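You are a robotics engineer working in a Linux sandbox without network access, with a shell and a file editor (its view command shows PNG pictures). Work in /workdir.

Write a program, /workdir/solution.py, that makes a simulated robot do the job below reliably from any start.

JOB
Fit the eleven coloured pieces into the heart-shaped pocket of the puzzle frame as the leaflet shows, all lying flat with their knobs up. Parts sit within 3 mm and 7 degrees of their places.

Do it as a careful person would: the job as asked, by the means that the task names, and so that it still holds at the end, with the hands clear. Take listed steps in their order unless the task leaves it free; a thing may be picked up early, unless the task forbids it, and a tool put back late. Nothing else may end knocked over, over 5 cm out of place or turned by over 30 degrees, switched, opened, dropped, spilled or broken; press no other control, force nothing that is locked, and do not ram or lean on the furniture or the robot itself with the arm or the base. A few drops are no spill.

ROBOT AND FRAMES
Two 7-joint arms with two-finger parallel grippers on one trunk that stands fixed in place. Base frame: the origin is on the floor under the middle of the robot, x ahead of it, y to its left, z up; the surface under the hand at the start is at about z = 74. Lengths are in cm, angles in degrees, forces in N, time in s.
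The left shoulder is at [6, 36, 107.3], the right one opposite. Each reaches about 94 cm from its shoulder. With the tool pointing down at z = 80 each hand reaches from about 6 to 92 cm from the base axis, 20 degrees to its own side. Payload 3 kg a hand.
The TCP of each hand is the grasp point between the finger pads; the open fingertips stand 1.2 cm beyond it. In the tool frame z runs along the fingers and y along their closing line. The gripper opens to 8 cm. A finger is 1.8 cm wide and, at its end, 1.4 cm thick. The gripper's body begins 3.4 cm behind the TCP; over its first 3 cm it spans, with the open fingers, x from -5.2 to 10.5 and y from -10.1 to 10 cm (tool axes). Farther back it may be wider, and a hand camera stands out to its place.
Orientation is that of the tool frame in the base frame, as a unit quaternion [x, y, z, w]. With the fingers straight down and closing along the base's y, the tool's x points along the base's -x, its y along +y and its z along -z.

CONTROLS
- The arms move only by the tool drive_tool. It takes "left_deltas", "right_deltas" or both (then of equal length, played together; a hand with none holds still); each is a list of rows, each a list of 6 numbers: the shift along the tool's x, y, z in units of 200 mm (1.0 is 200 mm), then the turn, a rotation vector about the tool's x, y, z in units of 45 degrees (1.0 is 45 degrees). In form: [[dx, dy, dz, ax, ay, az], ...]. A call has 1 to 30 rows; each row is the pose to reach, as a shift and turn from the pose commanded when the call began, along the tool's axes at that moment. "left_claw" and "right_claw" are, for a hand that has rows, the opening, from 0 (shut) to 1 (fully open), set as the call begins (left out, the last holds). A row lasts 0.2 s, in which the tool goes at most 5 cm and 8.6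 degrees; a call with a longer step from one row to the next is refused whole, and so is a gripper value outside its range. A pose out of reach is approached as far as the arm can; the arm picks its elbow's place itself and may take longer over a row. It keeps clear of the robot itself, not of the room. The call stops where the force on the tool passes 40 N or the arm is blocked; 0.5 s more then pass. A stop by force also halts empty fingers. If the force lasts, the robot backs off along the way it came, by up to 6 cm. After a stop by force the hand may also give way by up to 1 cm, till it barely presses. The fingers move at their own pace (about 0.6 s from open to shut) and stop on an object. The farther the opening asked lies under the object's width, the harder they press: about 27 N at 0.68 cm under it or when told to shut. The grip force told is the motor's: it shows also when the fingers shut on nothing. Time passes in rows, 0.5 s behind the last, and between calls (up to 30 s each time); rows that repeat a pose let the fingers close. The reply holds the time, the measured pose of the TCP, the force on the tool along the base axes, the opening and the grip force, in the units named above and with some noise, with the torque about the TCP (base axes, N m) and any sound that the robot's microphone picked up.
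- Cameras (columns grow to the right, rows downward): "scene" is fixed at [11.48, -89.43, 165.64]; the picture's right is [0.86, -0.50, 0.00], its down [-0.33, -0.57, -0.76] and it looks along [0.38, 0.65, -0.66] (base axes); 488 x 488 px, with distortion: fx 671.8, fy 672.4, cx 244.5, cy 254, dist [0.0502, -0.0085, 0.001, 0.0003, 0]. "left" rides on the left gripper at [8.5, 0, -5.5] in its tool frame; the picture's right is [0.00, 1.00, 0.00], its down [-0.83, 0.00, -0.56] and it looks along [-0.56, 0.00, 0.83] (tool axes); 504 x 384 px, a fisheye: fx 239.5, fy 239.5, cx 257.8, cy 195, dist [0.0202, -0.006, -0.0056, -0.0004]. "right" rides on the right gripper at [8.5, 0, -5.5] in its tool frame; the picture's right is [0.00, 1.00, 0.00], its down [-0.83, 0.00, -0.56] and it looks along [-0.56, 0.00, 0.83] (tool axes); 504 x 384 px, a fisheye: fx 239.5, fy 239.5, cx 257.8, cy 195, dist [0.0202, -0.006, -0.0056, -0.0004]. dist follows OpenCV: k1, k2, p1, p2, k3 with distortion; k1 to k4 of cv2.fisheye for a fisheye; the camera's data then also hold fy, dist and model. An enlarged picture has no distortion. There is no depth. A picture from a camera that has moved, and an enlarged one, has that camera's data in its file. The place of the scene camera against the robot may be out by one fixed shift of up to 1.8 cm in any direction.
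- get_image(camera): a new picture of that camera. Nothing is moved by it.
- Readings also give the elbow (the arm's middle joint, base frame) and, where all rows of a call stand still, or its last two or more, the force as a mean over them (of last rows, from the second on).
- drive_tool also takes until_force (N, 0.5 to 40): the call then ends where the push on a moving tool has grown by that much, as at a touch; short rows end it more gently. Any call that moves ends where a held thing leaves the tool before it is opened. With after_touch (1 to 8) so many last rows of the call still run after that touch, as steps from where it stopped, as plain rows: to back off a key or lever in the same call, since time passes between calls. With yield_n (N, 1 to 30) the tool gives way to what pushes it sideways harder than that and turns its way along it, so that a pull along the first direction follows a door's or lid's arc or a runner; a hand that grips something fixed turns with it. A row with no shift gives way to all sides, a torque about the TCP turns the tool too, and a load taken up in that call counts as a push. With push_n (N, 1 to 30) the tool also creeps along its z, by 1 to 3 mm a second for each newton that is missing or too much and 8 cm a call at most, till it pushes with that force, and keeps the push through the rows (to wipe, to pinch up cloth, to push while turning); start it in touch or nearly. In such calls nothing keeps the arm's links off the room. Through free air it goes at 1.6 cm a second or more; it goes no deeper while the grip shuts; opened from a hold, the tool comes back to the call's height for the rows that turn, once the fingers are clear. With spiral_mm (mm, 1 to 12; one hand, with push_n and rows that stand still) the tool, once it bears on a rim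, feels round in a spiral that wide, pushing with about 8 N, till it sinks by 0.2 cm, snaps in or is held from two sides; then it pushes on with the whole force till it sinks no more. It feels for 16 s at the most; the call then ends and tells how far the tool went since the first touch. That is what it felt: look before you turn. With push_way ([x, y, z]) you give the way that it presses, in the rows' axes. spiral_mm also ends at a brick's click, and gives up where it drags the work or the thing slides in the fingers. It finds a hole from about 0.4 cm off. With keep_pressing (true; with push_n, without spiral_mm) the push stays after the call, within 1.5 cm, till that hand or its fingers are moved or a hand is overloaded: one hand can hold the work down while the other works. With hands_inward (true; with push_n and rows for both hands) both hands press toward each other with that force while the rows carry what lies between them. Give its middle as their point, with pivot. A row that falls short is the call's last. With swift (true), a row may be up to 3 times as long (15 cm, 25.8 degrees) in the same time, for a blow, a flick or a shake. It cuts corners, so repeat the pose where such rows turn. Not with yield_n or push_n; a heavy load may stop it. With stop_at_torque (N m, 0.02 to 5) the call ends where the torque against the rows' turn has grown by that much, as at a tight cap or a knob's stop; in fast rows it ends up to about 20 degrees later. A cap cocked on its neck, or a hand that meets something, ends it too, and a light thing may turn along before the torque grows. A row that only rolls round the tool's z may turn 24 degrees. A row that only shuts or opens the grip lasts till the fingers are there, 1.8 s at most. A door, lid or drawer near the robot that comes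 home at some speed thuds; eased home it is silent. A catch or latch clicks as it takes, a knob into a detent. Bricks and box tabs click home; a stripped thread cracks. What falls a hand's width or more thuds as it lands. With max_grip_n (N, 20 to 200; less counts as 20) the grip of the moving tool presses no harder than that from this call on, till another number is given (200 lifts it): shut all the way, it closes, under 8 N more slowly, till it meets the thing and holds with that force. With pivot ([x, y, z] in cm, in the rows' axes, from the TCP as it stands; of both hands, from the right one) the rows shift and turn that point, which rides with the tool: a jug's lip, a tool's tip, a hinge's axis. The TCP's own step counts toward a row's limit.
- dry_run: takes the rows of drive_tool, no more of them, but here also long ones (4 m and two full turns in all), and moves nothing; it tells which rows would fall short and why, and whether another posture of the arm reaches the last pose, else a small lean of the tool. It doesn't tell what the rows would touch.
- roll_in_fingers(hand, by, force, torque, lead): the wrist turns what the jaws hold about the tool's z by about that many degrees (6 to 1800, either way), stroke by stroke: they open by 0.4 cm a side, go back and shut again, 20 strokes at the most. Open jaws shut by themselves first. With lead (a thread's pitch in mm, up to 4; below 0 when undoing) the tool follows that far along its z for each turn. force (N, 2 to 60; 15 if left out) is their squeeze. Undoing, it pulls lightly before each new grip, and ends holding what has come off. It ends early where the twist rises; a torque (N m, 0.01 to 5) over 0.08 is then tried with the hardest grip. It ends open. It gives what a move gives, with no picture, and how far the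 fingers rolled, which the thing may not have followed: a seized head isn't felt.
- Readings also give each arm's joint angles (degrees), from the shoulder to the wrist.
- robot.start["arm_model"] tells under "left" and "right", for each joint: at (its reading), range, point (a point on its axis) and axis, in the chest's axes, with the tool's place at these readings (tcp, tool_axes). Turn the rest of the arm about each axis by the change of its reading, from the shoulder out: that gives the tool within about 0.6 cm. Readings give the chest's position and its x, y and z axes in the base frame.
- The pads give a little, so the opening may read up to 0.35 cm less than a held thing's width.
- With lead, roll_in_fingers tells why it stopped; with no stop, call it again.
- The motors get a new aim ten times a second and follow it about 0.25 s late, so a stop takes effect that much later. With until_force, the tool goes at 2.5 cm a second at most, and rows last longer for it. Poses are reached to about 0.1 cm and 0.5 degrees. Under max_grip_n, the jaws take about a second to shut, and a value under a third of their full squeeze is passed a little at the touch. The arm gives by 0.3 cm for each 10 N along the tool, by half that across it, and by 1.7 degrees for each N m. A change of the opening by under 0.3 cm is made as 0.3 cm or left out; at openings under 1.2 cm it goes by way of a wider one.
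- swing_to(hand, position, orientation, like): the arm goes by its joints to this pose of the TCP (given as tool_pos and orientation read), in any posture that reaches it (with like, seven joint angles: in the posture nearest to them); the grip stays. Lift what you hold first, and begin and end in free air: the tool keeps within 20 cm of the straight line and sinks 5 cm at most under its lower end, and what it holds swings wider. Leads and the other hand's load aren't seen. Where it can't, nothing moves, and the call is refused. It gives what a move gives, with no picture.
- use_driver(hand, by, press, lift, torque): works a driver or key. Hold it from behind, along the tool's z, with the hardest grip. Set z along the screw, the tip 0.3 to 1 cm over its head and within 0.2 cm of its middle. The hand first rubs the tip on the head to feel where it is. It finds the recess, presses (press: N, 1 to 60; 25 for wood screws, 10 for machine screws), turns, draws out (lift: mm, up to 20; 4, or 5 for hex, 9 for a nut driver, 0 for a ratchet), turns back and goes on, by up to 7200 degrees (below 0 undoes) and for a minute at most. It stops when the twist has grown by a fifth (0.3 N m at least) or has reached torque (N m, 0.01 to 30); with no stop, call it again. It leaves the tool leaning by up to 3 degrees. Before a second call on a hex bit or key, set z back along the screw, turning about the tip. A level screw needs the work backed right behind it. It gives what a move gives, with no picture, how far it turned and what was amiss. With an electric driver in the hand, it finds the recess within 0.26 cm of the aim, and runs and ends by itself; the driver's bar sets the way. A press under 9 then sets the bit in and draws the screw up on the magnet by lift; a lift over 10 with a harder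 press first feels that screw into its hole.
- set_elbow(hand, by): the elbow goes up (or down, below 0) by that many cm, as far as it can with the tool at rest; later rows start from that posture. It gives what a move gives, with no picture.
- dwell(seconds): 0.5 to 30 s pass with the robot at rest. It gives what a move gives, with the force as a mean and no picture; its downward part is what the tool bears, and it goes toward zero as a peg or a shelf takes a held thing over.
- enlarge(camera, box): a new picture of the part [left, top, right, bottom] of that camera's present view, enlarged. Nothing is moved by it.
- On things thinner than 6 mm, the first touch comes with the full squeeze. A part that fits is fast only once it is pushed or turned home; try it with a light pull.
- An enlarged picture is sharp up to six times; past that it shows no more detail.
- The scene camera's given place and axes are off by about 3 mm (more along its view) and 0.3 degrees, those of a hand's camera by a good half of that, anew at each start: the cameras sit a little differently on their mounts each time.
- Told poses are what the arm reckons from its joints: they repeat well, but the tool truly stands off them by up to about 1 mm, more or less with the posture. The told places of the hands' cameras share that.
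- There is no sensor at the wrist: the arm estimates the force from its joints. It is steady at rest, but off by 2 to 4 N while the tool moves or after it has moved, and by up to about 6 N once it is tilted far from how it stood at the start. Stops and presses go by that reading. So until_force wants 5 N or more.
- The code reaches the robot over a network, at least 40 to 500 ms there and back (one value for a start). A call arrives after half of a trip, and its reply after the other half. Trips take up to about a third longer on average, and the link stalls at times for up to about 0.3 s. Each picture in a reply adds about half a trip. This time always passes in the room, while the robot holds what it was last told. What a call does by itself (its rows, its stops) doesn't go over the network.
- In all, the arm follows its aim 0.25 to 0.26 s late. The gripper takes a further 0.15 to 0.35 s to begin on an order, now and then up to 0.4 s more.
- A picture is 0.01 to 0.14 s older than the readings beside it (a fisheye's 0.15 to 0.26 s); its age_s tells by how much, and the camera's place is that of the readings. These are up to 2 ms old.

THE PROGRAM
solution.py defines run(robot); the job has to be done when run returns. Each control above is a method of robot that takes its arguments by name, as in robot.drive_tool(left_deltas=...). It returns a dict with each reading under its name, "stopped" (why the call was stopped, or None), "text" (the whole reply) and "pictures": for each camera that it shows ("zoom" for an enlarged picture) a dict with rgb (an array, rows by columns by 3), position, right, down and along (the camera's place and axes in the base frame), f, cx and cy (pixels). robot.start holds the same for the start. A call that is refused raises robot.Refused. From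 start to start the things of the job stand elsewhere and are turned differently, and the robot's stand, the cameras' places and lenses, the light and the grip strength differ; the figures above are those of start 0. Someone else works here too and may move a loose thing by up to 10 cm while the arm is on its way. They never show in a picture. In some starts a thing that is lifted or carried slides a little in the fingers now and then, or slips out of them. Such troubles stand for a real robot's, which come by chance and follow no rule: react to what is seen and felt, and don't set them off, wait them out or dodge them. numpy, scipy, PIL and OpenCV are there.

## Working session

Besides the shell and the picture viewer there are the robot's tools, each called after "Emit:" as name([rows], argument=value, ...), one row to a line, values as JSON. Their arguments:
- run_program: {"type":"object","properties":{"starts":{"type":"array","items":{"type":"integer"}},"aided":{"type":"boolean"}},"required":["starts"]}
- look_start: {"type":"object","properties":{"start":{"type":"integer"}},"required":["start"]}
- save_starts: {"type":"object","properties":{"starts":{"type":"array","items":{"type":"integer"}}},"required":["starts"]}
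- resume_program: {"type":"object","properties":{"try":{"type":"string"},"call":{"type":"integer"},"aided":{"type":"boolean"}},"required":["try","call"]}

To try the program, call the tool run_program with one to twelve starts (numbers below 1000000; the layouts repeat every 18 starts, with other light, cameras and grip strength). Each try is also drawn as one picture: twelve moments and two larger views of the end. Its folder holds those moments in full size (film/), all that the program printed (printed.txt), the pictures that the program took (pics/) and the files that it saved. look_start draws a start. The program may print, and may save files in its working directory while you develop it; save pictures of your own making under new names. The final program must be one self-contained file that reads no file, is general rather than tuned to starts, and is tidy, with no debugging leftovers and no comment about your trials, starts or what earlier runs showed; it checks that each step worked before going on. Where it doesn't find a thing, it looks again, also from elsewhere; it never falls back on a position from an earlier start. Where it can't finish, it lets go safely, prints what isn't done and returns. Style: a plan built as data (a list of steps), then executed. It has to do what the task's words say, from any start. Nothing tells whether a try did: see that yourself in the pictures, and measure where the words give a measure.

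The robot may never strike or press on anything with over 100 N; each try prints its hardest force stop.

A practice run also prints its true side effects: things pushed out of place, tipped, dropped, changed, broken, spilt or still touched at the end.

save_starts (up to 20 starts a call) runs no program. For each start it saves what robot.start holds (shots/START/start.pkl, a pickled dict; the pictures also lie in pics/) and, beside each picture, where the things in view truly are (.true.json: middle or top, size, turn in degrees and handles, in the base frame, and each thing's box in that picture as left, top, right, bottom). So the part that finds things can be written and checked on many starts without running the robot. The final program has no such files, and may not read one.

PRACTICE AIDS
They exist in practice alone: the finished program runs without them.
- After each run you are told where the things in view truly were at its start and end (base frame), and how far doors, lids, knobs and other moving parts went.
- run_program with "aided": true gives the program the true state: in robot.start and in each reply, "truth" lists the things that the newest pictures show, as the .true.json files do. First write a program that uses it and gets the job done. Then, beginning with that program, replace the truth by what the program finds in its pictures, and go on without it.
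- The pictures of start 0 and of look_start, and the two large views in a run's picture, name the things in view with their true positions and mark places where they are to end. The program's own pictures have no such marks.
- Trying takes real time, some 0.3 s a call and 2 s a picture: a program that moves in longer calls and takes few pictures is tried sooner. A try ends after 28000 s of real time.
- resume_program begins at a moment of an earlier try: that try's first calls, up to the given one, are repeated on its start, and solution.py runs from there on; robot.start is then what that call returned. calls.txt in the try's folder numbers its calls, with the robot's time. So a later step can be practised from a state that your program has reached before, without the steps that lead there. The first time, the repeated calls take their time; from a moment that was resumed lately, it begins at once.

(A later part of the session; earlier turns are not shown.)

Emit:
run_program(starts=[16], aided=true)

```text
start 16: the program ran to its end; ended at 6 s after 13 calls; force stops 0; side effects: none; picture: runs/003_start16/film.png
truly, at the start (base frame, cm): puzzle frame middle [63.9, -10.9, 74.9], turned -92.0 degrees; puzzle piece middle [92.4, 18.7, 75.5], turned 121.0 degrees; puzzle piece middle [80.0, -38.6, 75.5], turned -178.0 degrees; puzzle piece middle [56.1, 5.4, 75.5], turned 41.0 degrees; puzzle piece middle [70.0, -31.1, 75.5], turned -178.0 degrees; puzzle piece middle [78.1, -30.1, 75.5], turned -109.0 degrees; puzzle piece middle [59.7, -34.7, 75.5], turned -77.0 degrees; puzzle piece middle [47.6, -2.8, 75.5], turned 114.0 degrees; puzzle piece middle [41.5, -34.7, 75.5], turned 141.0 degrees; puzzle piece middle [57.0, 20.0, 75.5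], turned -169.0 degrees; puzzle piece middle [77.9, 13.2, 75.5], turned -179.0 degrees; puzzle piece middle [64.8, 9.6, 75.5], turned -80.0 degrees; leaflet middle [94.7, -11.2, 87.3], turned -86.0 degrees
truly, at the end (base frame, cm): puzzle frame middle [63.9, -10.9, 74.9], turned -92.0 degrees; puzzle piece middle [92.4, 18.7, 75.5], turned 121.0 degrees; puzzle piece middle [80.0, -38.6, 75.5], turned -178.0 degrees; puzzle piece middle [56.1, 5.4, 75.5], turned 41.0 degrees; puzzle piece middle [70.0, -31.1, 75.5], turned -178.0 degrees; puzzle piece middle [78.1, -30.1, 75.5], turned -109.0 degrees; puzzle piece middle [59.7, -34.7, 75.5], turned -77.0 degrees; puzzle piece middle [47.6, -2.8, 75.5], turned 114.0 degrees; puzzle piece middle [41.5, -34.7, 75.5], turned 141.0 degrees; puzzle piece middle [57.0, 20.0, 75.5], turned -169.0 degrees; puzzle piece middle [77.9, 13.2, 75.5], turned -179.0 degrees; puzzle piece middle [64.8, 9.6, 75.5], turned -80.0 degrees; leaflet middle [94.7, -11.2, 87.3], turned -86.0 degrees
grip_width': 8.01, 'left_grasp_force': 0.0, 'left_joint angles': [11.3, 18.2, 6.3, 100.0, -2.2, 61.9, 18.4], 'left_elbow': [23.18, 31.58, 134.68], 'right_tool_pos': [57.56, -33.81, 109.35], 'right_orientation': [0.0, 1.0, 0.0, 0.002], 'right_ft_force': [-0.8, -0.6, 2.1], 'right_mean force': [-0.75, -0.57, 2.04], 'right_wrist_torque': [0.08, -0.17, 0.17], 'right_grip_width': 2.37, 'right_grasp_force': 0.1, 'right_joint angles': [2.5, -6.4, -0.1, 122.7, 0.0, 63.6, 2.4], 'right_elbow': [10.7, -35.8, 139.6], 'chest position': [0.02, -0.0, 107.3], 'chest axes': [[1.0, 0.0, 0.0], [0.0, 1.0, 0.0], [0.0, 0.0, 1.0]], 'truth': [{'name': 'puzzle frame', 'centre': [63.9, -10.9, 74.9], 'size': [21.2, 19.8, 1.9], 'yaw': -92.0, 'tilt': 0, 'foot_top_z': [74.0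, 75.9]}, {'name': 'puzzle piece', 'centre': [92.4, 18.7, 75.5], 'size': [4.4, 5.1, 3.0], 'yaw': 121.0, 'tilt': 0, 'foot_top_z': [74.0, 77.0]}, {'name': 'puzzle piece', 'centre': [80.0, -38.6, 75.5], 'size': [4.7, 5.7, 3.0], 'yaw': -178.0, 'tilt': 0, 'foot_top_z': [74.0, 77.0]}, {'name': 'puzzle piece', 'centre': [56.1, 5.4, 75.5], 'size': [4.7, 4.6, 3.0], 'yaw': 41.0, 'tilt': 0, 'foot_top_z': [74.0, 77.0]}, {'name': 'puzzle piece', 'centre': [70.0, -31.1, 75.5], 'size': [4.3, 6.3, 3.0], 'yaw': -178.0, 'tilt': 0, 'foot_top_z': [74.0, 77.0]}, {'name': 'puzzle piece', 'centre': [78.1, -30.1, 75.5], 'size': [5.2, 4.8, 3.0], 'yaw': -109.0, 'tilt': 0, 'foot_top_z': [74.0, 77.0]}, {'name': 'puzzle piece', 'centre': [59.7, -34.7, 75.5], 'size': [6.3, 4.5, 3.0], 'yaw': -77.0, 'tilt': 0, 'foot_top_z': [74.0, 77.0]}, {'name': 'puzzle piece', 'centre': [47.6, -2.8, 75.5], 'size': [5.3, 4.5, 3.0], 'yaw': 114.0, 'tilt': 0, 'foot_top_z': [74.0, 77.0]}, {'name': 'puzzle piece', 'centre': [41.5, -34.7, 75.5], 'size': [4.5, 5.0, 3.0], 'yaw': 141.0, 'tilt': 0, 'foot_top_z': [74.0, 77.0]}, {'name': 'puzzle piece', 'centre': [57.0, 20.0, 75.5], 'size': [4.2, 4.8, 3.0], 'yaw': -169.0, 'tilt': 0, 'foot_top_z': [74.0, 77.0]}, {'name': 'puzzle piece', 'centre': [77.9, 13.2, 75.5], 'size': [4.0, 4.8, 3.0], 'yaw': -179.0, 'tilt': 0, 'foot_top_z': [74.0, 77.0]}, {'name': 'puzzle piece', 'centre': [64.8, 9.6, 75.5], 'size': [5.6, 4.8, 3.0], 'yaw': -80.0, 'tilt': 0, 'foot_top_z': [74.0, 77.0]}, {'name': 'leaflet', 'centre': [94.7, -11.2, 87.3], 'size': [42.0, 19.3, 26.5], 'yaw': -86.0, 'tilt': 0, 'foot_top_z': [74.0, 100.5]}], 'pictures': {}}
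taken dict_keys(['stopped', 'text', 'taken', 'truth', 'pictures'])
['Refused', '_answer', '_n', 'start']
```

```bash
cd /workdir; ls -R runs/003_start16; cat runs/003_start16/calls.txt; cut -c1-900 runs/003_start16/printed.txt
```

```text
runs/003_start16:
calls.txt
film
film.png
pics
printed.txt
solution.py

runs/003_start16/film:
00_0s.png
01_0s.png
02_0s.png
03_6s.png
04_6s.png
05_6s.png
06_6s.png
07_6s.png
08_6s.png
09_6s.png
10_6s.png
11_6s.png

runs/003_start16/pics:
000_left.json
000_left.png
000_right.json
000_right.png
000_scene.json
000_scene.png
001_zoom.json
001_zoom.png
002_zoom.json
002_zoom.png
003_zoom.json
003_zoom.png
004_zoom.json
004_zoom.png
005_zoom.json
005_zoom.png
006_zoom.json
006_zoom.png
007_zoom.json
007_zoom.png
008_zoom.json
008_zoom.png
014_right.json
014_right.png
1 0.1 s enlarge
2 0.3 s enlarge
3 0.5 s enlarge
4 0.7 s enlarge
5 0.9 s enlarge
6 1.2 s enlarge
7 1.4 s enlarge
8 1.6 s enlarge
9 2.7 s drive_tool
10 4.3 s drive_tool
11 4.4 s dry_run
12 5.6 s dwell
13 5.7 s get_image
1.89 times; it has an f, cx and cy of its own
{'position': array([ 40.77,  -6.92, 176.09]), 'right': array([ 0.0563, -0.9984,  0.    ]), 'down': array([-0.9788, -0.0552, -0.1975]), 'along': array([ 0.1972,  0.0111, -0.9803]), 'f': 1055.1, 'cx': 130.8, 'cy': 475.4, 'age_s': 0.092, 'rgb': (488, 488, 3)}
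{'position': array([ 40.77,  -6.92, 176.09]), 'right': array([ 0.0563, -0.9984,  0.    ]), 'down': array([-0.9788, -0.0552, -0.1975]), 'along': array([ 0.1972,  0.0111, -0.9803]), 'f': 3224.3, 'cx': -432.6, 'cy': 1169.7, 'age_s': 0.102, 'rgb': (488, 488, 3)}
5.62 times; it has an f, cx and cy of its own
{'position': array([ 58.93,  17.27, 104.67]), 'right': array([-1.7e-03,  1.0e+00, -5.0e-04]), 'down': array([0.8268, 0.0018, 0.5625]), 'along': array([ 5.625e-01,  5.000e-04, -8.268e-01]), 'f': 1344.9, 'cx': 348.1, 'cy': 625.7, 'age_s': 0.209, 'rgb': (504, 504, 3)}
1.90 times; it has an f, cx and cy of its own
{'position': array([ 58.93,  17.27, 104.67]), 'right': array([-1.7e-03,  1.0e+00, -5.0e-04]), 'down': array([0.8268, 0.0017, 0.5625]), 'along': array([ 5.625e-01,  5.000e-04, -8.268e-01]), 'f': 456.1, 'cx': 411.6, 'cy': 484.7, 'age_s': 0.206, 'rgb': (504, 504, 3)}
clock: 2.7
left_tool_pos: [67.42, 17.33, 103.21]
left_orientation: [-0.001, 1.0, 0.0, -0.001]
left_ft_force: [0.6, 0.0, 0.0]
left_wrist_torque: [-0.26, -0.05, 0.02]
left_grip_width: 8.01
left_grasp_force: 0.1
left_joint angles: [11.3, 18.2, 6.3, 100.1, -2.2, 61.9, 18.4]
left_elbow: [23.1, 31.69, 134.78]
right_tool_pos: [57.59, -33.81, 105.36]
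right_orientation: [0.0, 1.0, 0.0, 0.0]
right_ft_force: [0.1, 0.2, -0.2]
right_wrist_torque: [0.04, 0.01, -0.02]
right_grip_width: 8.01
right_grasp_force: 0.0
right_joint angles: [2.5, -4.2, -0.1, 126.2, 0.0, 58.0, 2.4]
right_elbow: [11.91, -35.78, 139.41]
left joints allow a turn about the tool's z of: [260.0, -100.0]
chest position: [0.02, -0.0, 107.3]
chest axes: [[1.0, 0.0, 0.0], [0.0, 1.0, 0.0], [0.0, 0.0, 1.0]]
dict_keys(['stopped', 'text', 'clock', 'left_tool_pos', 'left_orientation', 'left_ft_force', 'left_wrist_torque', 'left_grip_width', 'left_grasp_force', 'left_joint angles', 'left_elbow', 'right_tool_pos', 'right_orientation', 'right_ft_force', 'right_wrist_torque', 'right_grip_width', 'right_grasp_force', 'right_joint angles', 'right_elbow', "left joints allow a turn about the tool's z of", 'chest position', 'chest axes', 'truth', 'pictures'])
dict_keys([])
clock: 4.3
left_tool_pos: [67.43, 17.32, 103.19]
left_orientation: [-0.001, 1.0, 0.0, -0.001]
left_ft_force: [1.1, 0.6, 0.3]
left_wrist_torque: [-0.28, 0.09, -0.03]
left_grip_width: 8.01
left_grasp_force: 0.1
left_joint angles: [11.3, 18.2, 6.3, 100.0, -2.2, 61.9, 18.4]
left_elbow: [23.18, 31.58, 134.68]
right_tool_pos: [57.56, -33.81, 109.36]
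right_orientation: [0.0, 1.0, 0.0, 0.002]
right_ft_force: [-0.7, -0.6, 2.0]
right_wrist_torque: [0.07, -0.15, 0.15]
right_grip_width: 2.37
right_grasp_force: 0.0
right_joint angles: [2.5, -6.4, -0.1, 122.7, 0.0, 63.6, 2.4]
right_elbow: [10.7, -35.8, 139.6]
right joints allow a turn about the tool's z of: [110.0, -210.0]
chest position: [0.02, -0.0, 107.3]
chest axes: [[1.0, 0.0, 0.0], [0.0, 1.0, 0.0], [0.0, 0.0, 1.0]]
dict_keys(['stopped', 'text', 'clock', 'left_tool_pos', 'left_orientation', 'left_ft_force', 'left_wrist_torque', 'left_grip_width', 'left_grasp_force', 'left_joint angles', 'left_elbow', 'right_tool_pos', 'right_orientation', 'right_ft_force', 'right_wrist_torque', 'right_grip_width', 'right_grasp_force', 'right_joint angles', 'right_elbow', "right joints allow a turn about the tool's z of", 'chest position', 'chest axes', 'truth', 'pictures'])
dict_keys([])
{'stopped': None, 'text': 'right hand would fall short: row 2, 3 (row 2: joint 2, 7 at its end (1 is at the shoulder); short by 0.1 cm and 12.0 degrees; another posture of the arm reaches the last pose)', 'right hand would fall short': 'row 2, 3 (row 2: joint 2, 7 at its end (1 is at the shoulder); short by 0.1 cm and 12.0 degrees; another posture of the arm reaches the last pose)', 'truth': [{'name': 'puzzle frame', 'centre': [63.9, -10.9, 74.9], 'size': [21.2, 19.8, 1.9], 'yaw': -92.0, 'tilt': 0, 'foot_top_z': [74.0, 75.9]}, {'name': 'puzzle piece', 'centre': [92.4, 18.7, 75.5], 'size': [4.4, 5.1, 3.0], 'yaw': 121.0, 'tilt': 0, 'foot_top_z': [74.0, 77.0]}, {'name': 'puzzle piece', 'centre': [80.0, -38.6, 75.5], 'size': [4.7, 5.7, 3.0], 'yaw': -178.0, 'tilt': 0, 'foot_top_z': [74.0, 77.0]}, {'name': 'puzzle piece', 'centre': [56.1, 5.4, 75.5], 'size': [4.7, 4.6, 3.0], 'yaw': 41.0, 'tilt
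{'stopped': None, 'text': 'clock: 5.6\nleft_tool_pos: [67.43, 17.32, 103.2]\nleft_orientation: [-0.001, 1.0, 0.0, -0.001]\nleft_ft_force: [1.0, 0.8, 0.4]\nleft_mean force: [1.11, 0.71, 0.3]\nleft_wrist_torque: [-0.28, 0.07, -0.04]\nleft_grip_width: 8.01\nleft_grasp_force: 0.0\nleft_joint angles: [11.3, 18.2, 6.3, 100.0, -2.2, 61.9, 18.4]\nleft_elbow: [23.18, 31.58, 134.68]\nright_tool_pos: [57.56, -33.81, 109.35]\nright_orientation: [0.0, 1.0, 0.0, 0.002]\nright_ft_force: [-0.8, -0.6, 2.1]\nright_mean force: [-0.75, -0.57, 2.04]\nright_wrist_torque: [0.08, -0.17, 0.17]\nright_grip_width: 2.37\nright_grasp_force: 0.1\nright_joint angles: [2.5, -6.4, -0.1, 122.7, 0.0, 63.6, 2.4]\nright_elbow: [10.7, -35.8, 139.6]\nchest position: [0.02, -0.0, 107.3]\nchest axes: [[1.0, 0.0, 0.0], [0.0, 1.0, 0.0], [0.0, 0.0, 1.0]]', 'clock': 5.6, 'left_tool_pos': [67.43, 17.32, 103.2], 'left_orientation': [
taken dict_keys(['stopped', 'text', 'taken', 'truth', 'pictures'])
['Refused', '_answer', '_n', 'start']
```

View /workdir/runs/003_start16/film.png

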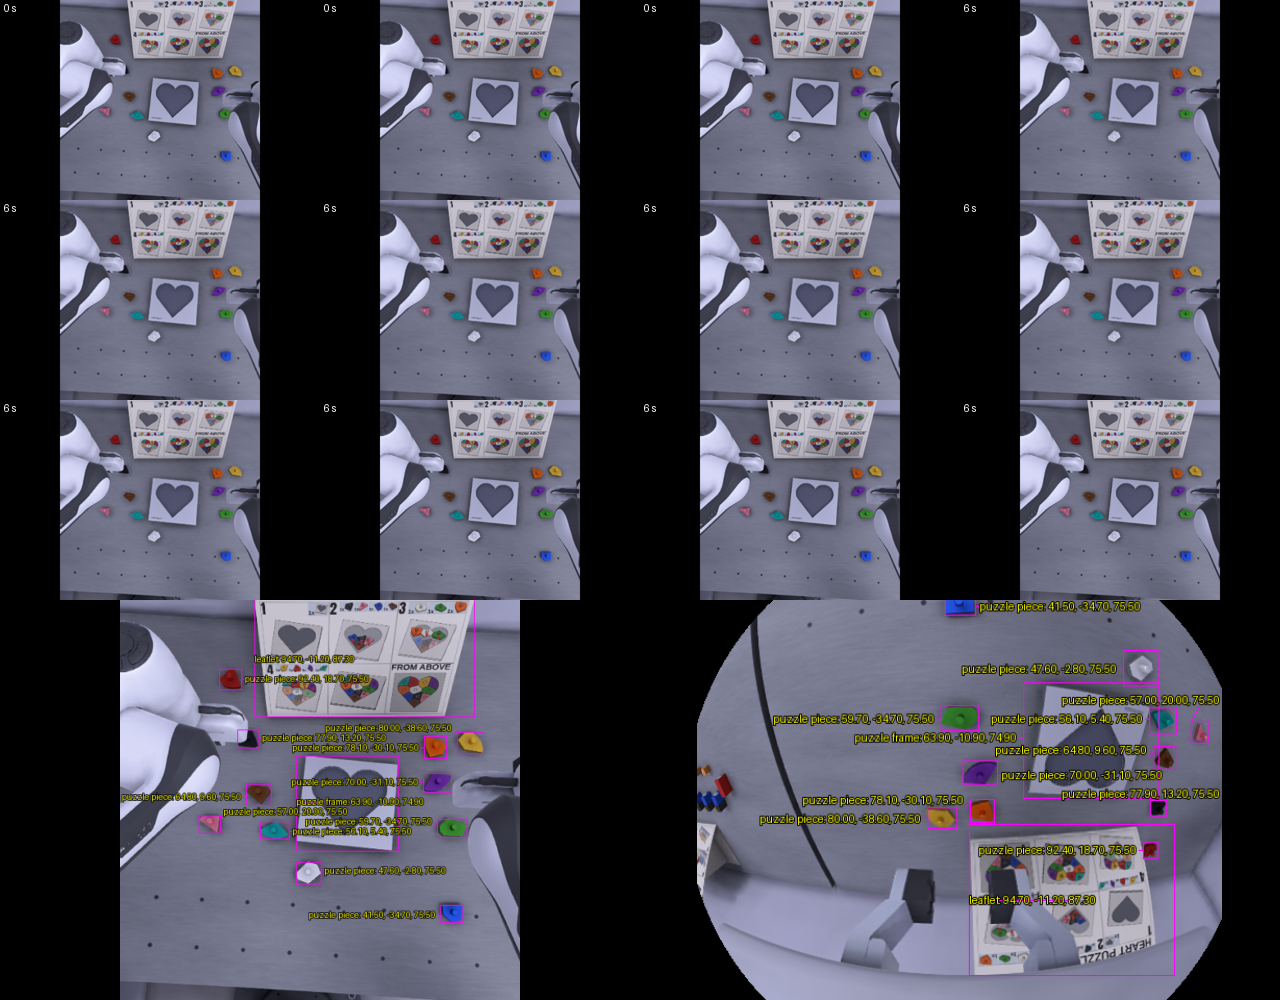

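```bash
cd /workdir; cat > dev/tile.py <<'E'
import sys, cv2, numpy as np
out=sys.argv[1]; n=int(sys.argv[2]); ims=[cv2.imread(f) for f in sys.argv[3:]]
h=max(i.shape[0] for i in ims); w=max(i.shape[1] for i in ims)
ims=[cv2.copyMakeBorder(i,0,h-i.shape[0],0,w-i.shape[1],cv2.BORDER_CONSTANT) for i in ims]
while len(ims)%n: ims.append(np.zeros_like(ims[0]))
cv2.imwrite(out,np.vstack([np.hstack(ims[i:i+n]) for i in range(0,len(ims),n)]))
E
python3 dev/tile.py dev/t.png 3 runs/003_start16/pics/00[1-6]_zoom.png
```

```text
(no output)
```

View /workdir/dev/t.png

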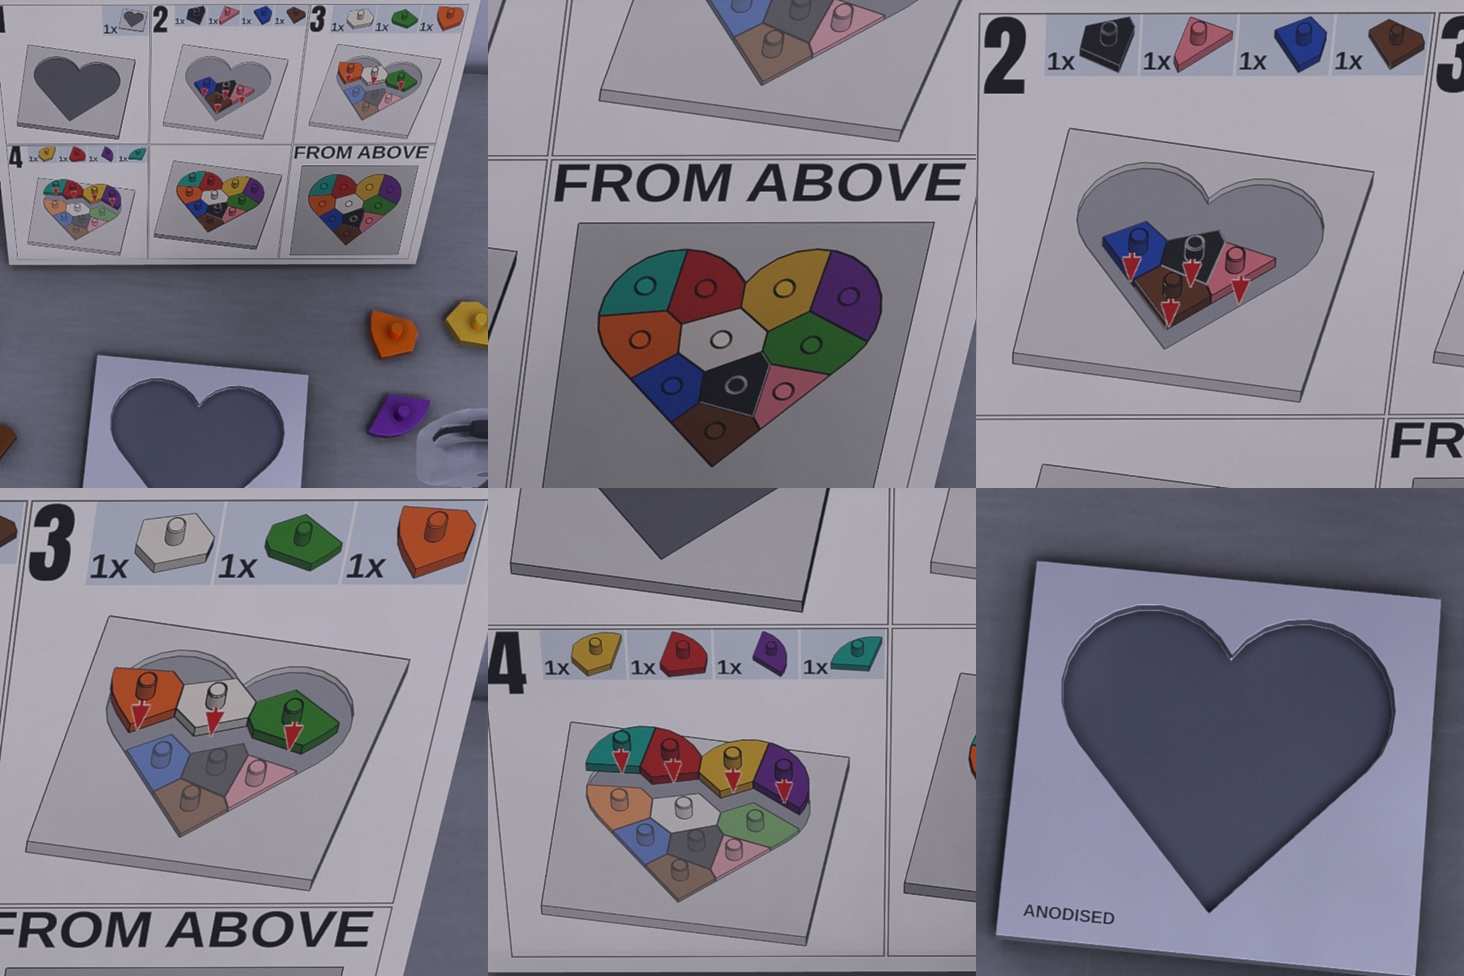

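```bash
cd /workdir; cat > dev/layouts.py <<'E'
import json, numpy as np
SZ={(4.0,4.8):'black',(4.2,4.8):'pink',(4.3,6.3):'purple',(4.4,5.1):'red',(4.5,5.0):'blue',(4.7,4.6):'teal',(4.7,5.7):'yellow',(5.2,4.8):'orange',(5.3,4.5):'white',(5.6,4.8):'brown',(6.3,4.5):'green'}
def truth(s):
    th={}
    for c in ['scene','left','right']:
        for t in json.load(open(f'/workdir/shots/{s}/pics/000_{c}.true.json'))['things']:
            n=SZ[tuple(t['size'][:2])] if t['name']=='puzzle piece' else t['name']
            th[n]=t
    return th
if __name__=='__main__':
    for s in range(18):
        th=truth(s)
        d=lambda c:(np.hypot(c[0]-6,c[1]-36),np.hypot(c[0]-6,c[1]+36))
        f=th['puzzle frame']
        print(s,'frame L %.1f R %.1f'%d(f['centre']),f['yaw'],'far:',[(n,round(min(d(t['centre'])),1)) for n,t in th.items() if t['name']=='puzzle piece' and min(d(t['centre']))>77])
        P=np.array([t['centre'][:2] for t in th.values() if t['name']=='puzzle piece'])
        D=np.linalg.norm(P[:,None]-P[None],axis=2)+np.eye(len(P))*99
        print('      min spacing',D.min().round(1))
E
python3 dev/layouts.py
cat > dev/base.py <<'E'
import numpy as np, cv2, pickle, time
from scipy.spatial.transform import Rotation as Rot
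SZ={(4.0,4.8):'black',(4.2,4.8):'pink',(4.3,6.3):'purple',(4.4,5.1):'red',(4.5,5.0):'blue',(4.7,4.6):'teal',(4.7,5.7):'yellow',(5.2,4.8):'orange',(5.3,4.5):'white',(5.6,4.8):'brown',(6.3,4.5):'green'}
def named(tr):
    return {(SZ.get(tuple(t['size'][:2]),'?') if t['name']=='puzzle piece' else t['name']):t for t in tr}
def tool_rot(yaw,tilt=0.0):
    """tilt>0 raises the camera side"""
    return Rot.from_euler('z',yaw,degrees=True).as_matrix()@np.diag([-1.,1,-1])@Rot.from_euler('y',tilt,degrees=True).as_matrix()
def project(pic,P):
    d=np.atleast_2d(P)-pic['position']
    x,y,z=d@pic['right'],d@pic['down'],d@pic['along']
    if pic.get('model')=='fisheye':
        r=np.hypot(x,y)+1e-12; th=np.arctan2(r,z); k=pic['dist']
        td=th*(1+k[0]*th**2+k[1]*th**4+k[2]*th**6+k[3]*th**8)
        u,v=x/r*td,y/r*td
    else:
        u,v=x/z,y/z
        if pic.get('model')=='radial':
            k=pic['dist']; r2=u*u+v*v; g=1+k[0]*r2+k[1]*r2**2+k[4]*r2**3
            u,v=u*g+2*k[2]*u*v+k[3]*(r2+2*u*u),v*g+k[2]*(r2+2*v*v)+2*k[3]*u*v
    return np.stack([pic['f']*u+pic['cx'],pic.get('fy',pic['f'])*v+pic['cy']],1)
class Rig:
    def __init__(s,robot):
        s.robot=robot; s.last=dict(robot.start); s.log=[]
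        s.lens={h:robot.start['pictures'][h] for h in ('left','right')}
    def pose(s,h):
        return np.array(s.last[h+'_tool_pos']),Rot.from_quat(s.last[h+'_orientation']).as_matrix()
    def drive(s,h,rows,claw=None,**kw):
        a={h+'_deltas':[[float(v) for v in r] for r in rows]}
        if claw is not None: a[h+'_claw']=claw
        s.last=s.robot.drive_tool(**a,**kw)
        if s.last['stopped']: print('STOP',s.last['stopped'])
        return s.last
    def path(s,h,poses,claw=None,**kw):
        for i in range(0,len(poses),30):
            p0,R0=s.pose(h)
            rows=[np.r_[R0.T@(p-p0)/20,Rot.from_matrix(R0.T@R).as_rotvec(degrees=True)/45] for p,R in poses[i:i+30]]
            s.drive(h,rows,claw,**kw)
    def line(s,h,p,R,claw=None,step=3.5,hold=0,**kw):
        p0,R0=s.pose(h); p=np.array(p,float); rv=Rot.from_matrix(R0.T@R).as_rotvec()
        n=int(max(1,np.ceil(np.linalg.norm(p-p0)/step),np.ceil(np.degrees(np.linalg.norm(rv))/7.5)))
        s.path(h,[(p0+(p-p0)*t,R0@Rot.from_rotvec(rv*t).as_matrix()) for t in list(np.arange(1,n+1)/n)+[1]*hold],claw,**kw)
    def camera(s,h):
        p,R=s.pose(h)
        return dict(s.lens[h],position=p+R@[8.5,0,-5.5],right=R@[0,1,0],down=R@[-.826,0,-.5636],along=R@[-.5636,0,.826])
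    def zoom(s,h,P,r,tag):
        cam=s.camera(h)
        a=np.linspace(0,2*np.pi,16)
        uv=project(cam,np.array(P)+r*np.stack([np.cos(a),np.sin(a),0*a],1))
        c=(uv.min(0)+uv.max(0))/2; w=(uv.max(0)-uv.min(0)).max()/2
        box=[max(0,c[0]-w),max(0,c[1]-w),min(504,c[0]+w),min(384,c[1]+w)]
        r=s.robot.enlarge(camera=h,box=[int(v) for v in box])
        pic=r['pictures']['zoom']; s.keep(h,pic,tag); return pic
    def shot(s,h,tag):
        pic=s.robot.get_image(camera=h)['pictures'][h]; s.keep(h,pic,tag); return pic
    def keep(s,h,pic,tag):
        s.log.append(dict(tag=tag,hand=h,pic=pic,read={k:v for k,v in s.last.items() if k not in('pictures','text')}))
    def save(s,name='log.pkl'):
        pickle.dump(s.log,open(name,'wb'))
E
cat > dev/ex2.py <<'E'
def run(robot):
    g=Rig(robot); T=named(robot.start['truth']); t0=time.time()
    sh={'left':np.array([6,36.]),'right':np.array([6,-36.])}
    try:
      for h,o in (('right','left'),('left','right')):
        g.line(o,[38,sh[o][1]*1.1,104],tool_rot(0))
        F=np.array(T['puzzle frame']['centre']); F[2]=75.9
        if h=='right':
            for yaw,tilt,dist in ((0,0,26),(0,33,24),(-60,0,26),(0,20,30),(60,10,24),(120,0,24),(170,20,24),(90,30,22),(0,0,20)):
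                R=tool_rot(yaw,tilt); ax=R@[-.5636,0,.826]
                p=F-ax*dist-R@[8.5,0,-5.5]
                g.line(h,p,R,hold=1); print(yaw,tilt,p.round(2),g.last[h+'_tool_pos'],g.last[h+'_joint angles'])
                g.zoom(h,F,14.5,'frame')
        for n,t in T.items():
            if t['name']!='puzzle piece' or (t['centre'][1]>-8)!=(h=='left'): continue
            P=np.array(t['centre']); P[2]=75.2
            for yaw,tilt,dist in ((0,33,18),(-60 if h=='left' else 60,0,18),(60 if h=='left' else -60,0,18)):
                R=tool_rot(yaw,tilt); ax=R@[-.5636,0,.826]
                p=P-ax*dist-R@[8.5,0,-5.5]
                g.line(h,p,R,hold=1); print(n,yaw,tilt,p.round(2),g.last[h+'_tool_pos'],g.last[h+'_joint angles'])
                g.zoom(h,P,4.2,n)
        p,R=g.pose(h); g.line(h,p+[0,0,10],R)
    finally:
        g.save(); print(time.time()-t0)
E
cat dev/base.py dev/ex2.py > solution.py; python3 -c "
exec(open('dev/base.py').read()); print(tool_rot(0,33)@[-.5636,0,.826], tool_rot(0,33)@[8.5,0,-5.5])"
```

```text
0 frame L 66.0 R 71.9 -95.0 far: [('red', np.float64(79.1))]
      min spacing 8.5
1 frame L 70.7 R 70.4 -91.0 far: []
      min spacing 9.0
2 frame L 77.2 R 74.8 -73.0 far: [('brown', np.float64(80.5))]
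      min spacing 8.3
3 frame L 67.1 R 72.4 -94.0 far: [('orange', np.float64(80.0)), ('white', np.float64(80.3))]
      min spacing 11.2
4 frame L 77.7 R 69.1 -74.0 far: []
      min spacing 9.2
5 frame L 77.5 R 69.1 -91.0 far: [('red', np.float64(82.1)), ('orange', np.float64(78.8)), ('pink', np.float64(85.0))]
      min spacing 9.0
6 frame L 83.5 R 74.3 -90.0 far: [('red', np.float64(87.6)), ('orange', np.float64(78.9)), ('black', np.float64(80.9))]
      min spacing 9.2
7 frame L 72.7 R 76.8 -97.0 far: [('white', np.float64(88.6))]
      min spacing 11.8
8 frame L 72.2 R 74.2 -104.0 far: [('black', np.float64(78.5)), ('brown', np.float64(84.1))]
      min spacing 8.9
9 frame L 67.0 R 66.7 88.0 far: [('red', np.float64(78.6)), ('pink', np.float64(78.6))]
      min spacing 8.3
10 frame L 73.5 R 71.0 -179.0 far: [('white', np.float64(83.8)), ('brown', np.float64(81.7))]
      min spacing 8.0
11 frame L 80.6 R 78.3 -93.0 far: [('red', np.float64(78.3)), ('brown', np.float64(86.9))]
      min spacing 9.5
12 frame L 75.3 R 68.8 -90.0 far: [('orange', np.float64(77.2)), ('brown', np.float64(84.2))]
      min spacing 8.8
13 frame L 75.4 R 81.1 -88.0 far: [('yellow', np.float64(85.0))]
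      min spacing 8.0
14 frame L 79.4 R 67.7 -77.0 far: [('teal', np.float64(81.2)), ('blue', np.float64(80.6))]
      min spacing 8.7
15 frame L 79.2 R 68.0 -73.0 far: [('red', np.float64(77.1)), ('orange', np.float64(77.4))]
      min spacing 9.7
16 frame L 74.5 R 63.1 -92.0 far: [('red', np.float64(88.1))]
      min spacing 8.2
17 frame L 72.6 R 65.1 -81.0 far: []
      min spacing 7.9
[ 0.02280289  0.         -0.99970045] [-4.13318513  0.          9.24211992]
```

Emit:
run_program(starts=[1], aided=true)

```text
start 1: the program ran to its end; ended at 168 s after 88 calls; force stops 0; side effects: none; picture: runs/004_start1/film.png
truly, at the start (base frame, cm): puzzle frame middle [66.7, -0.3, 74.9], turned -91.0 degrees; puzzle piece middle [62.8, 30.3, 75.5], turned 155.0 degrees; puzzle piece middle [76.0, -22.7, 75.5], turned -117.0 degrees; puzzle piece middle [51.0, 1.3, 75.5], turned 152.0 degrees; puzzle piece middle [69.7, -36.5, 75.5], turned 14.0 degrees; puzzle piece middle [57.9, -39.7, 75.5], turned 96.0 degrees; puzzle piece middle [62.5, -23.7, 75.5], turned -47.0 degrees; puzzle piece middle [66.5, 20.1, 75.5], turned -158.0 degrees; puzzle piece middle [48.4, -23.5, 75.5], turned 133.0 degrees; puzzle piece middle [75.2, 34.3, 75.5], turned 90.0 degrees; puzzle piece middle [39.4, 27.9, 75.5], turned 14.0 degrees; puzzle piece middle [75.5, 19.3, 75.5], turned -40.0 degrees; leaflet middle [93.5, 0.7, 87.3], turned -89.0 degrees
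truly, at the end (base frame, cm): puzzle frame middle [66.7, -0.3, 74.9], turned -91.0 degrees; puzzle piece middle [62.8, 30.3, 75.5], turned 155.0 degrees; puzzle piece middle [76.0, -22.7, 75.5], turned -117.0 degrees; puzzle piece middle [51.0, 1.3, 75.5], turned 152.0 degrees; puzzle piece middle [69.7, -36.5, 75.5], turned 14.0 degrees; puzzle piece middle [57.9, -39.7, 75.5], turned 96.0 degrees; puzzle piece middle [62.5, -23.7, 75.5], turned -47.0 degrees; puzzle piece middle [66.5, 20.1, 75.5], turned -158.0 degrees; puzzle piece middle [48.4, -23.5, 75.5], turned 133.0 degrees; puzzle piece middle [75.2, 34.3, 75.5], turned 90.0 degrees; puzzle piece middle [39.4, 27.9, 75.5], turned 14.0 degrees; puzzle piece middle [75.5, 19.3, 75.5], turned -40.0 degrees; leaflet middle [93.5, 0.7, 87.3], turned -89.0 degrees
4.57] [57.05, -41.1, 84.58] [-17.8, 17.1, 11.4, 134.9, -6.5, 28.3, -61.3]
orange -60 0 [ 57.08 -38.28  84.57] [57.11, -38.3, 84.58] [5.8, 16.8, -7.9, 135.2, 4.7, 28.1, 54.2]
green 0 33 [ 66.22 -23.7   83.95] [66.22, -23.7, 83.91] [4.6, 49.0, 7.2, 77.3, 0.5, 86.4, 10.4]
green 60 0 [ 61.68 -25.12  84.57] [61.68, -25.03, 84.67] [-5.4, 24.4, 16.2, 123.3, -12.4, 33.9, -39.8]
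green -60 0 [ 61.68 -22.28  84.57] [61.64, -22.3, 84.48] [18.4, 24.3, -4.5, 122.3, 4.1, 33.6, 70.9]
blue 0 33 [ 52.12 -23.5   83.95] [52.1, -23.57, 83.98] [3.2, 27.2, 9.8, 116.3, 2.8, 69.2, 11.4]
blue 60 0 [ 47.58 -24.92  84.57] [47.59, -24.92, 84.59] [-2.6, 7.3, 16.5, 150.7, -6.6, 22.4, -40.2]
blue -60 0 [ 47.58 -22.08  84.57] [47.57, -22.06, 84.58] [13.7, 8.0, 4.6, 149.2, -1.3, 22.9, 79.4]
red 0 33 [66.52 30.3  83.95] [66.41, 30.23, 83.88] [5.0, 47.7, -0.3, 79.2, 2.5, 86.2, 3.5]
red -60 0 [61.98 31.72 84.57] [61.99, 31.73, 84.57] [-5.3, 23.0, 9.4, 125.0, -7.0, 32.3, -50.5]
red 60 0 [61.98 28.88 84.57] [61.94, 28.84, 84.54] [18.4, 23.5, -10.9, 124.3, 8.3, 32.8, 61.2]
teal 0 33 [54.72  1.3  83.95] [54.69, 1.35, 84.06] [21.6, 43.0, 11.0, 89.1, 9.3, 77.4, 27.0]
teal -60 0 [50.18  2.72 84.57] [50.23, 2.66, 84.55] [19.7, 22.8, 16.7, 126.3, -11.3, 32.2, -15.1]
teal 60 0 [50.18 -0.12 84.57] [50.18, -0.14, 84.57] [44.0, 23.9, -4.6, 122.9, 3.2, 33.3, 97.5]
white 0 33 [70.22 20.1  83.95] [70.32, 20.11, 83.93] [9.3, 61.3, 4.6, 54.6, 2.8, 96.5, 12.1]
white -60 0 [65.68 21.52 84.57] [65.63, 21.48, 84.65] [0.4, 30.1, 13.6, 113.1, -10.9, 37.8, -39.4]
white 60 0 [65.68 18.68 84.57] [65.69, 18.74, 84.47] [24.4, 31.0, -8.5, 111.1, 6.9, 38.7, 71.9]
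pink 0 33 [78.92 34.3  83.95] [76.41, 31.23, 84.1] [2.5, 75.6, 0.6, 27.6, 3.5, 103.4, 15.1]
pink -60 0 [74.38 35.72 84.57] [74.32, 35.72, 84.61] [-8.0, 40.0, 9.4, 95.0, -8.3, 45.9, -55.1]
pink 60 0 [74.38 32.88 84.57] [74.44, 32.86, 84.63] [13.3, 40.4, -12.4, 94.8, 11.5, 45.8, 55.7]
black 0 33 [43.12 27.9  83.95] [43.11, 27.86, 84.0] [9.5, 14.8, 0.5, 136.4, 6.1, 61.9, 5.8]
black -60 0 [38.58 29.32 84.57] [38.57, 29.38, 84.6] [10.4, -5.4, 1.2, 168.3, -0.3, 17.0, -48.2]
black 60 0 [38.58 26.48 84.57] [38.55, 26.47, 84.46] [1.4, -4.3, 16.0, 167.0, 3.5, 17.2, 74.0]
brown 0 33 [79.22 19.3  83.95] [74.14, 20.12, 84.1] [6.6, 75.1, 13.6, 29.6, -4.8, 104.0, 21.3]
brown -60 0 [74.68 20.72 84.57] [74.68, 20.76, 84.55] [-5.9, 45.6, 22.6, 88.5, -21.2, 50.2, -35.9]
brown 60 0 [74.68 17.88 84.57] [74.71, 17.78, 84.66] [13.6, 44.1, 1.6, 86.8, -1.4, 49.3, 75.7]
133.81914520263672
```

```bash
cd /workdir; ls runs/004_start1; head -12 runs/004_start1/printed.txt; cd runs/004_start1/pics; python3 ../../../dev/tile.py /workdir/dev/t.png 3 $(ls *zoom.png | head -9);  python3 ../../../dev/tile.py /workdir/dev/t2.png 3 $(ls *zoom.png | tail -18 | head -9)
```

```text
calls.txt
film
film.png
log.pkl
pics
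printed.txt
solution.py
0 0 [60.55 -0.3  91.88] [60.51, -0.31, 91.89] [21.0, 28.3, 13.5, 103.2, -8.4, 49.6, 38.5]
0 33 [70.29 -0.3  90.65] [68.25, -0.35, 90.97] [21.7, 69.0, 14.4, 31.1, -0.9, 103.5, 29.6]
-60 0 [63.62  5.03 91.88] [63.59, 4.99, 91.89] [33.8, 37.0, 2.0, 87.5, -1.0, 55.5, 96.1]
0 20 [65.39 -0.3  96.89] [65.43, -0.23, 96.92] [19.4, 45.6, 14.3, 64.5, -0.1, 88.1, 31.0]
60 10 [65.47 -2.43 90.88] [65.46, -2.42, 90.88] [16.2, 40.1, 18.8, 84.5, -18.7, 67.3, -19.4]
120 0 [69.21 -4.65 90.22] [69.24, -4.69, 90.15] [2.5, 42.3, 30.0, 87.8, -23.7, 56.1, -80.8]
170 20 [66.53 -0.27 91.08] [66.48, -0.3, 91.14] [4.7, 36.3, 31.5, 100.3, -49.1, 41.8, -105.4]
90 30 [66.7   2.66 88.82] [66.69, 2.71, 88.81] [30.7, 59.4, 15.8, 53.6, -35.4, 90.6, -42.0]
0 0 [63.93 -0.3  86.92] [64.02, -0.36, 86.9] [19.9, 37.7, 13.5, 95.8, -11.4, 48.0, 38.4]
yellow 0 33 [ 79.72 -22.7   83.95] [75.28, -16.42, 84.74] [11.2, 75.7, 10.2, 26.9, -3.7, 100.7, 15.6]
yellow 60 0 [ 75.18 -24.12  84.57] [75.19, -24.12, 84.66] [-2.7, 43.6, 15.1, 89.4, -14.3, 48.9, -42.2]
yellow -60 0 [ 75.18 -21.28  84.57] [75.17, -21.23, 84.62] [17.5, 43.6, -6.7, 88.1, 6.6, 48.6, 68.6]
```

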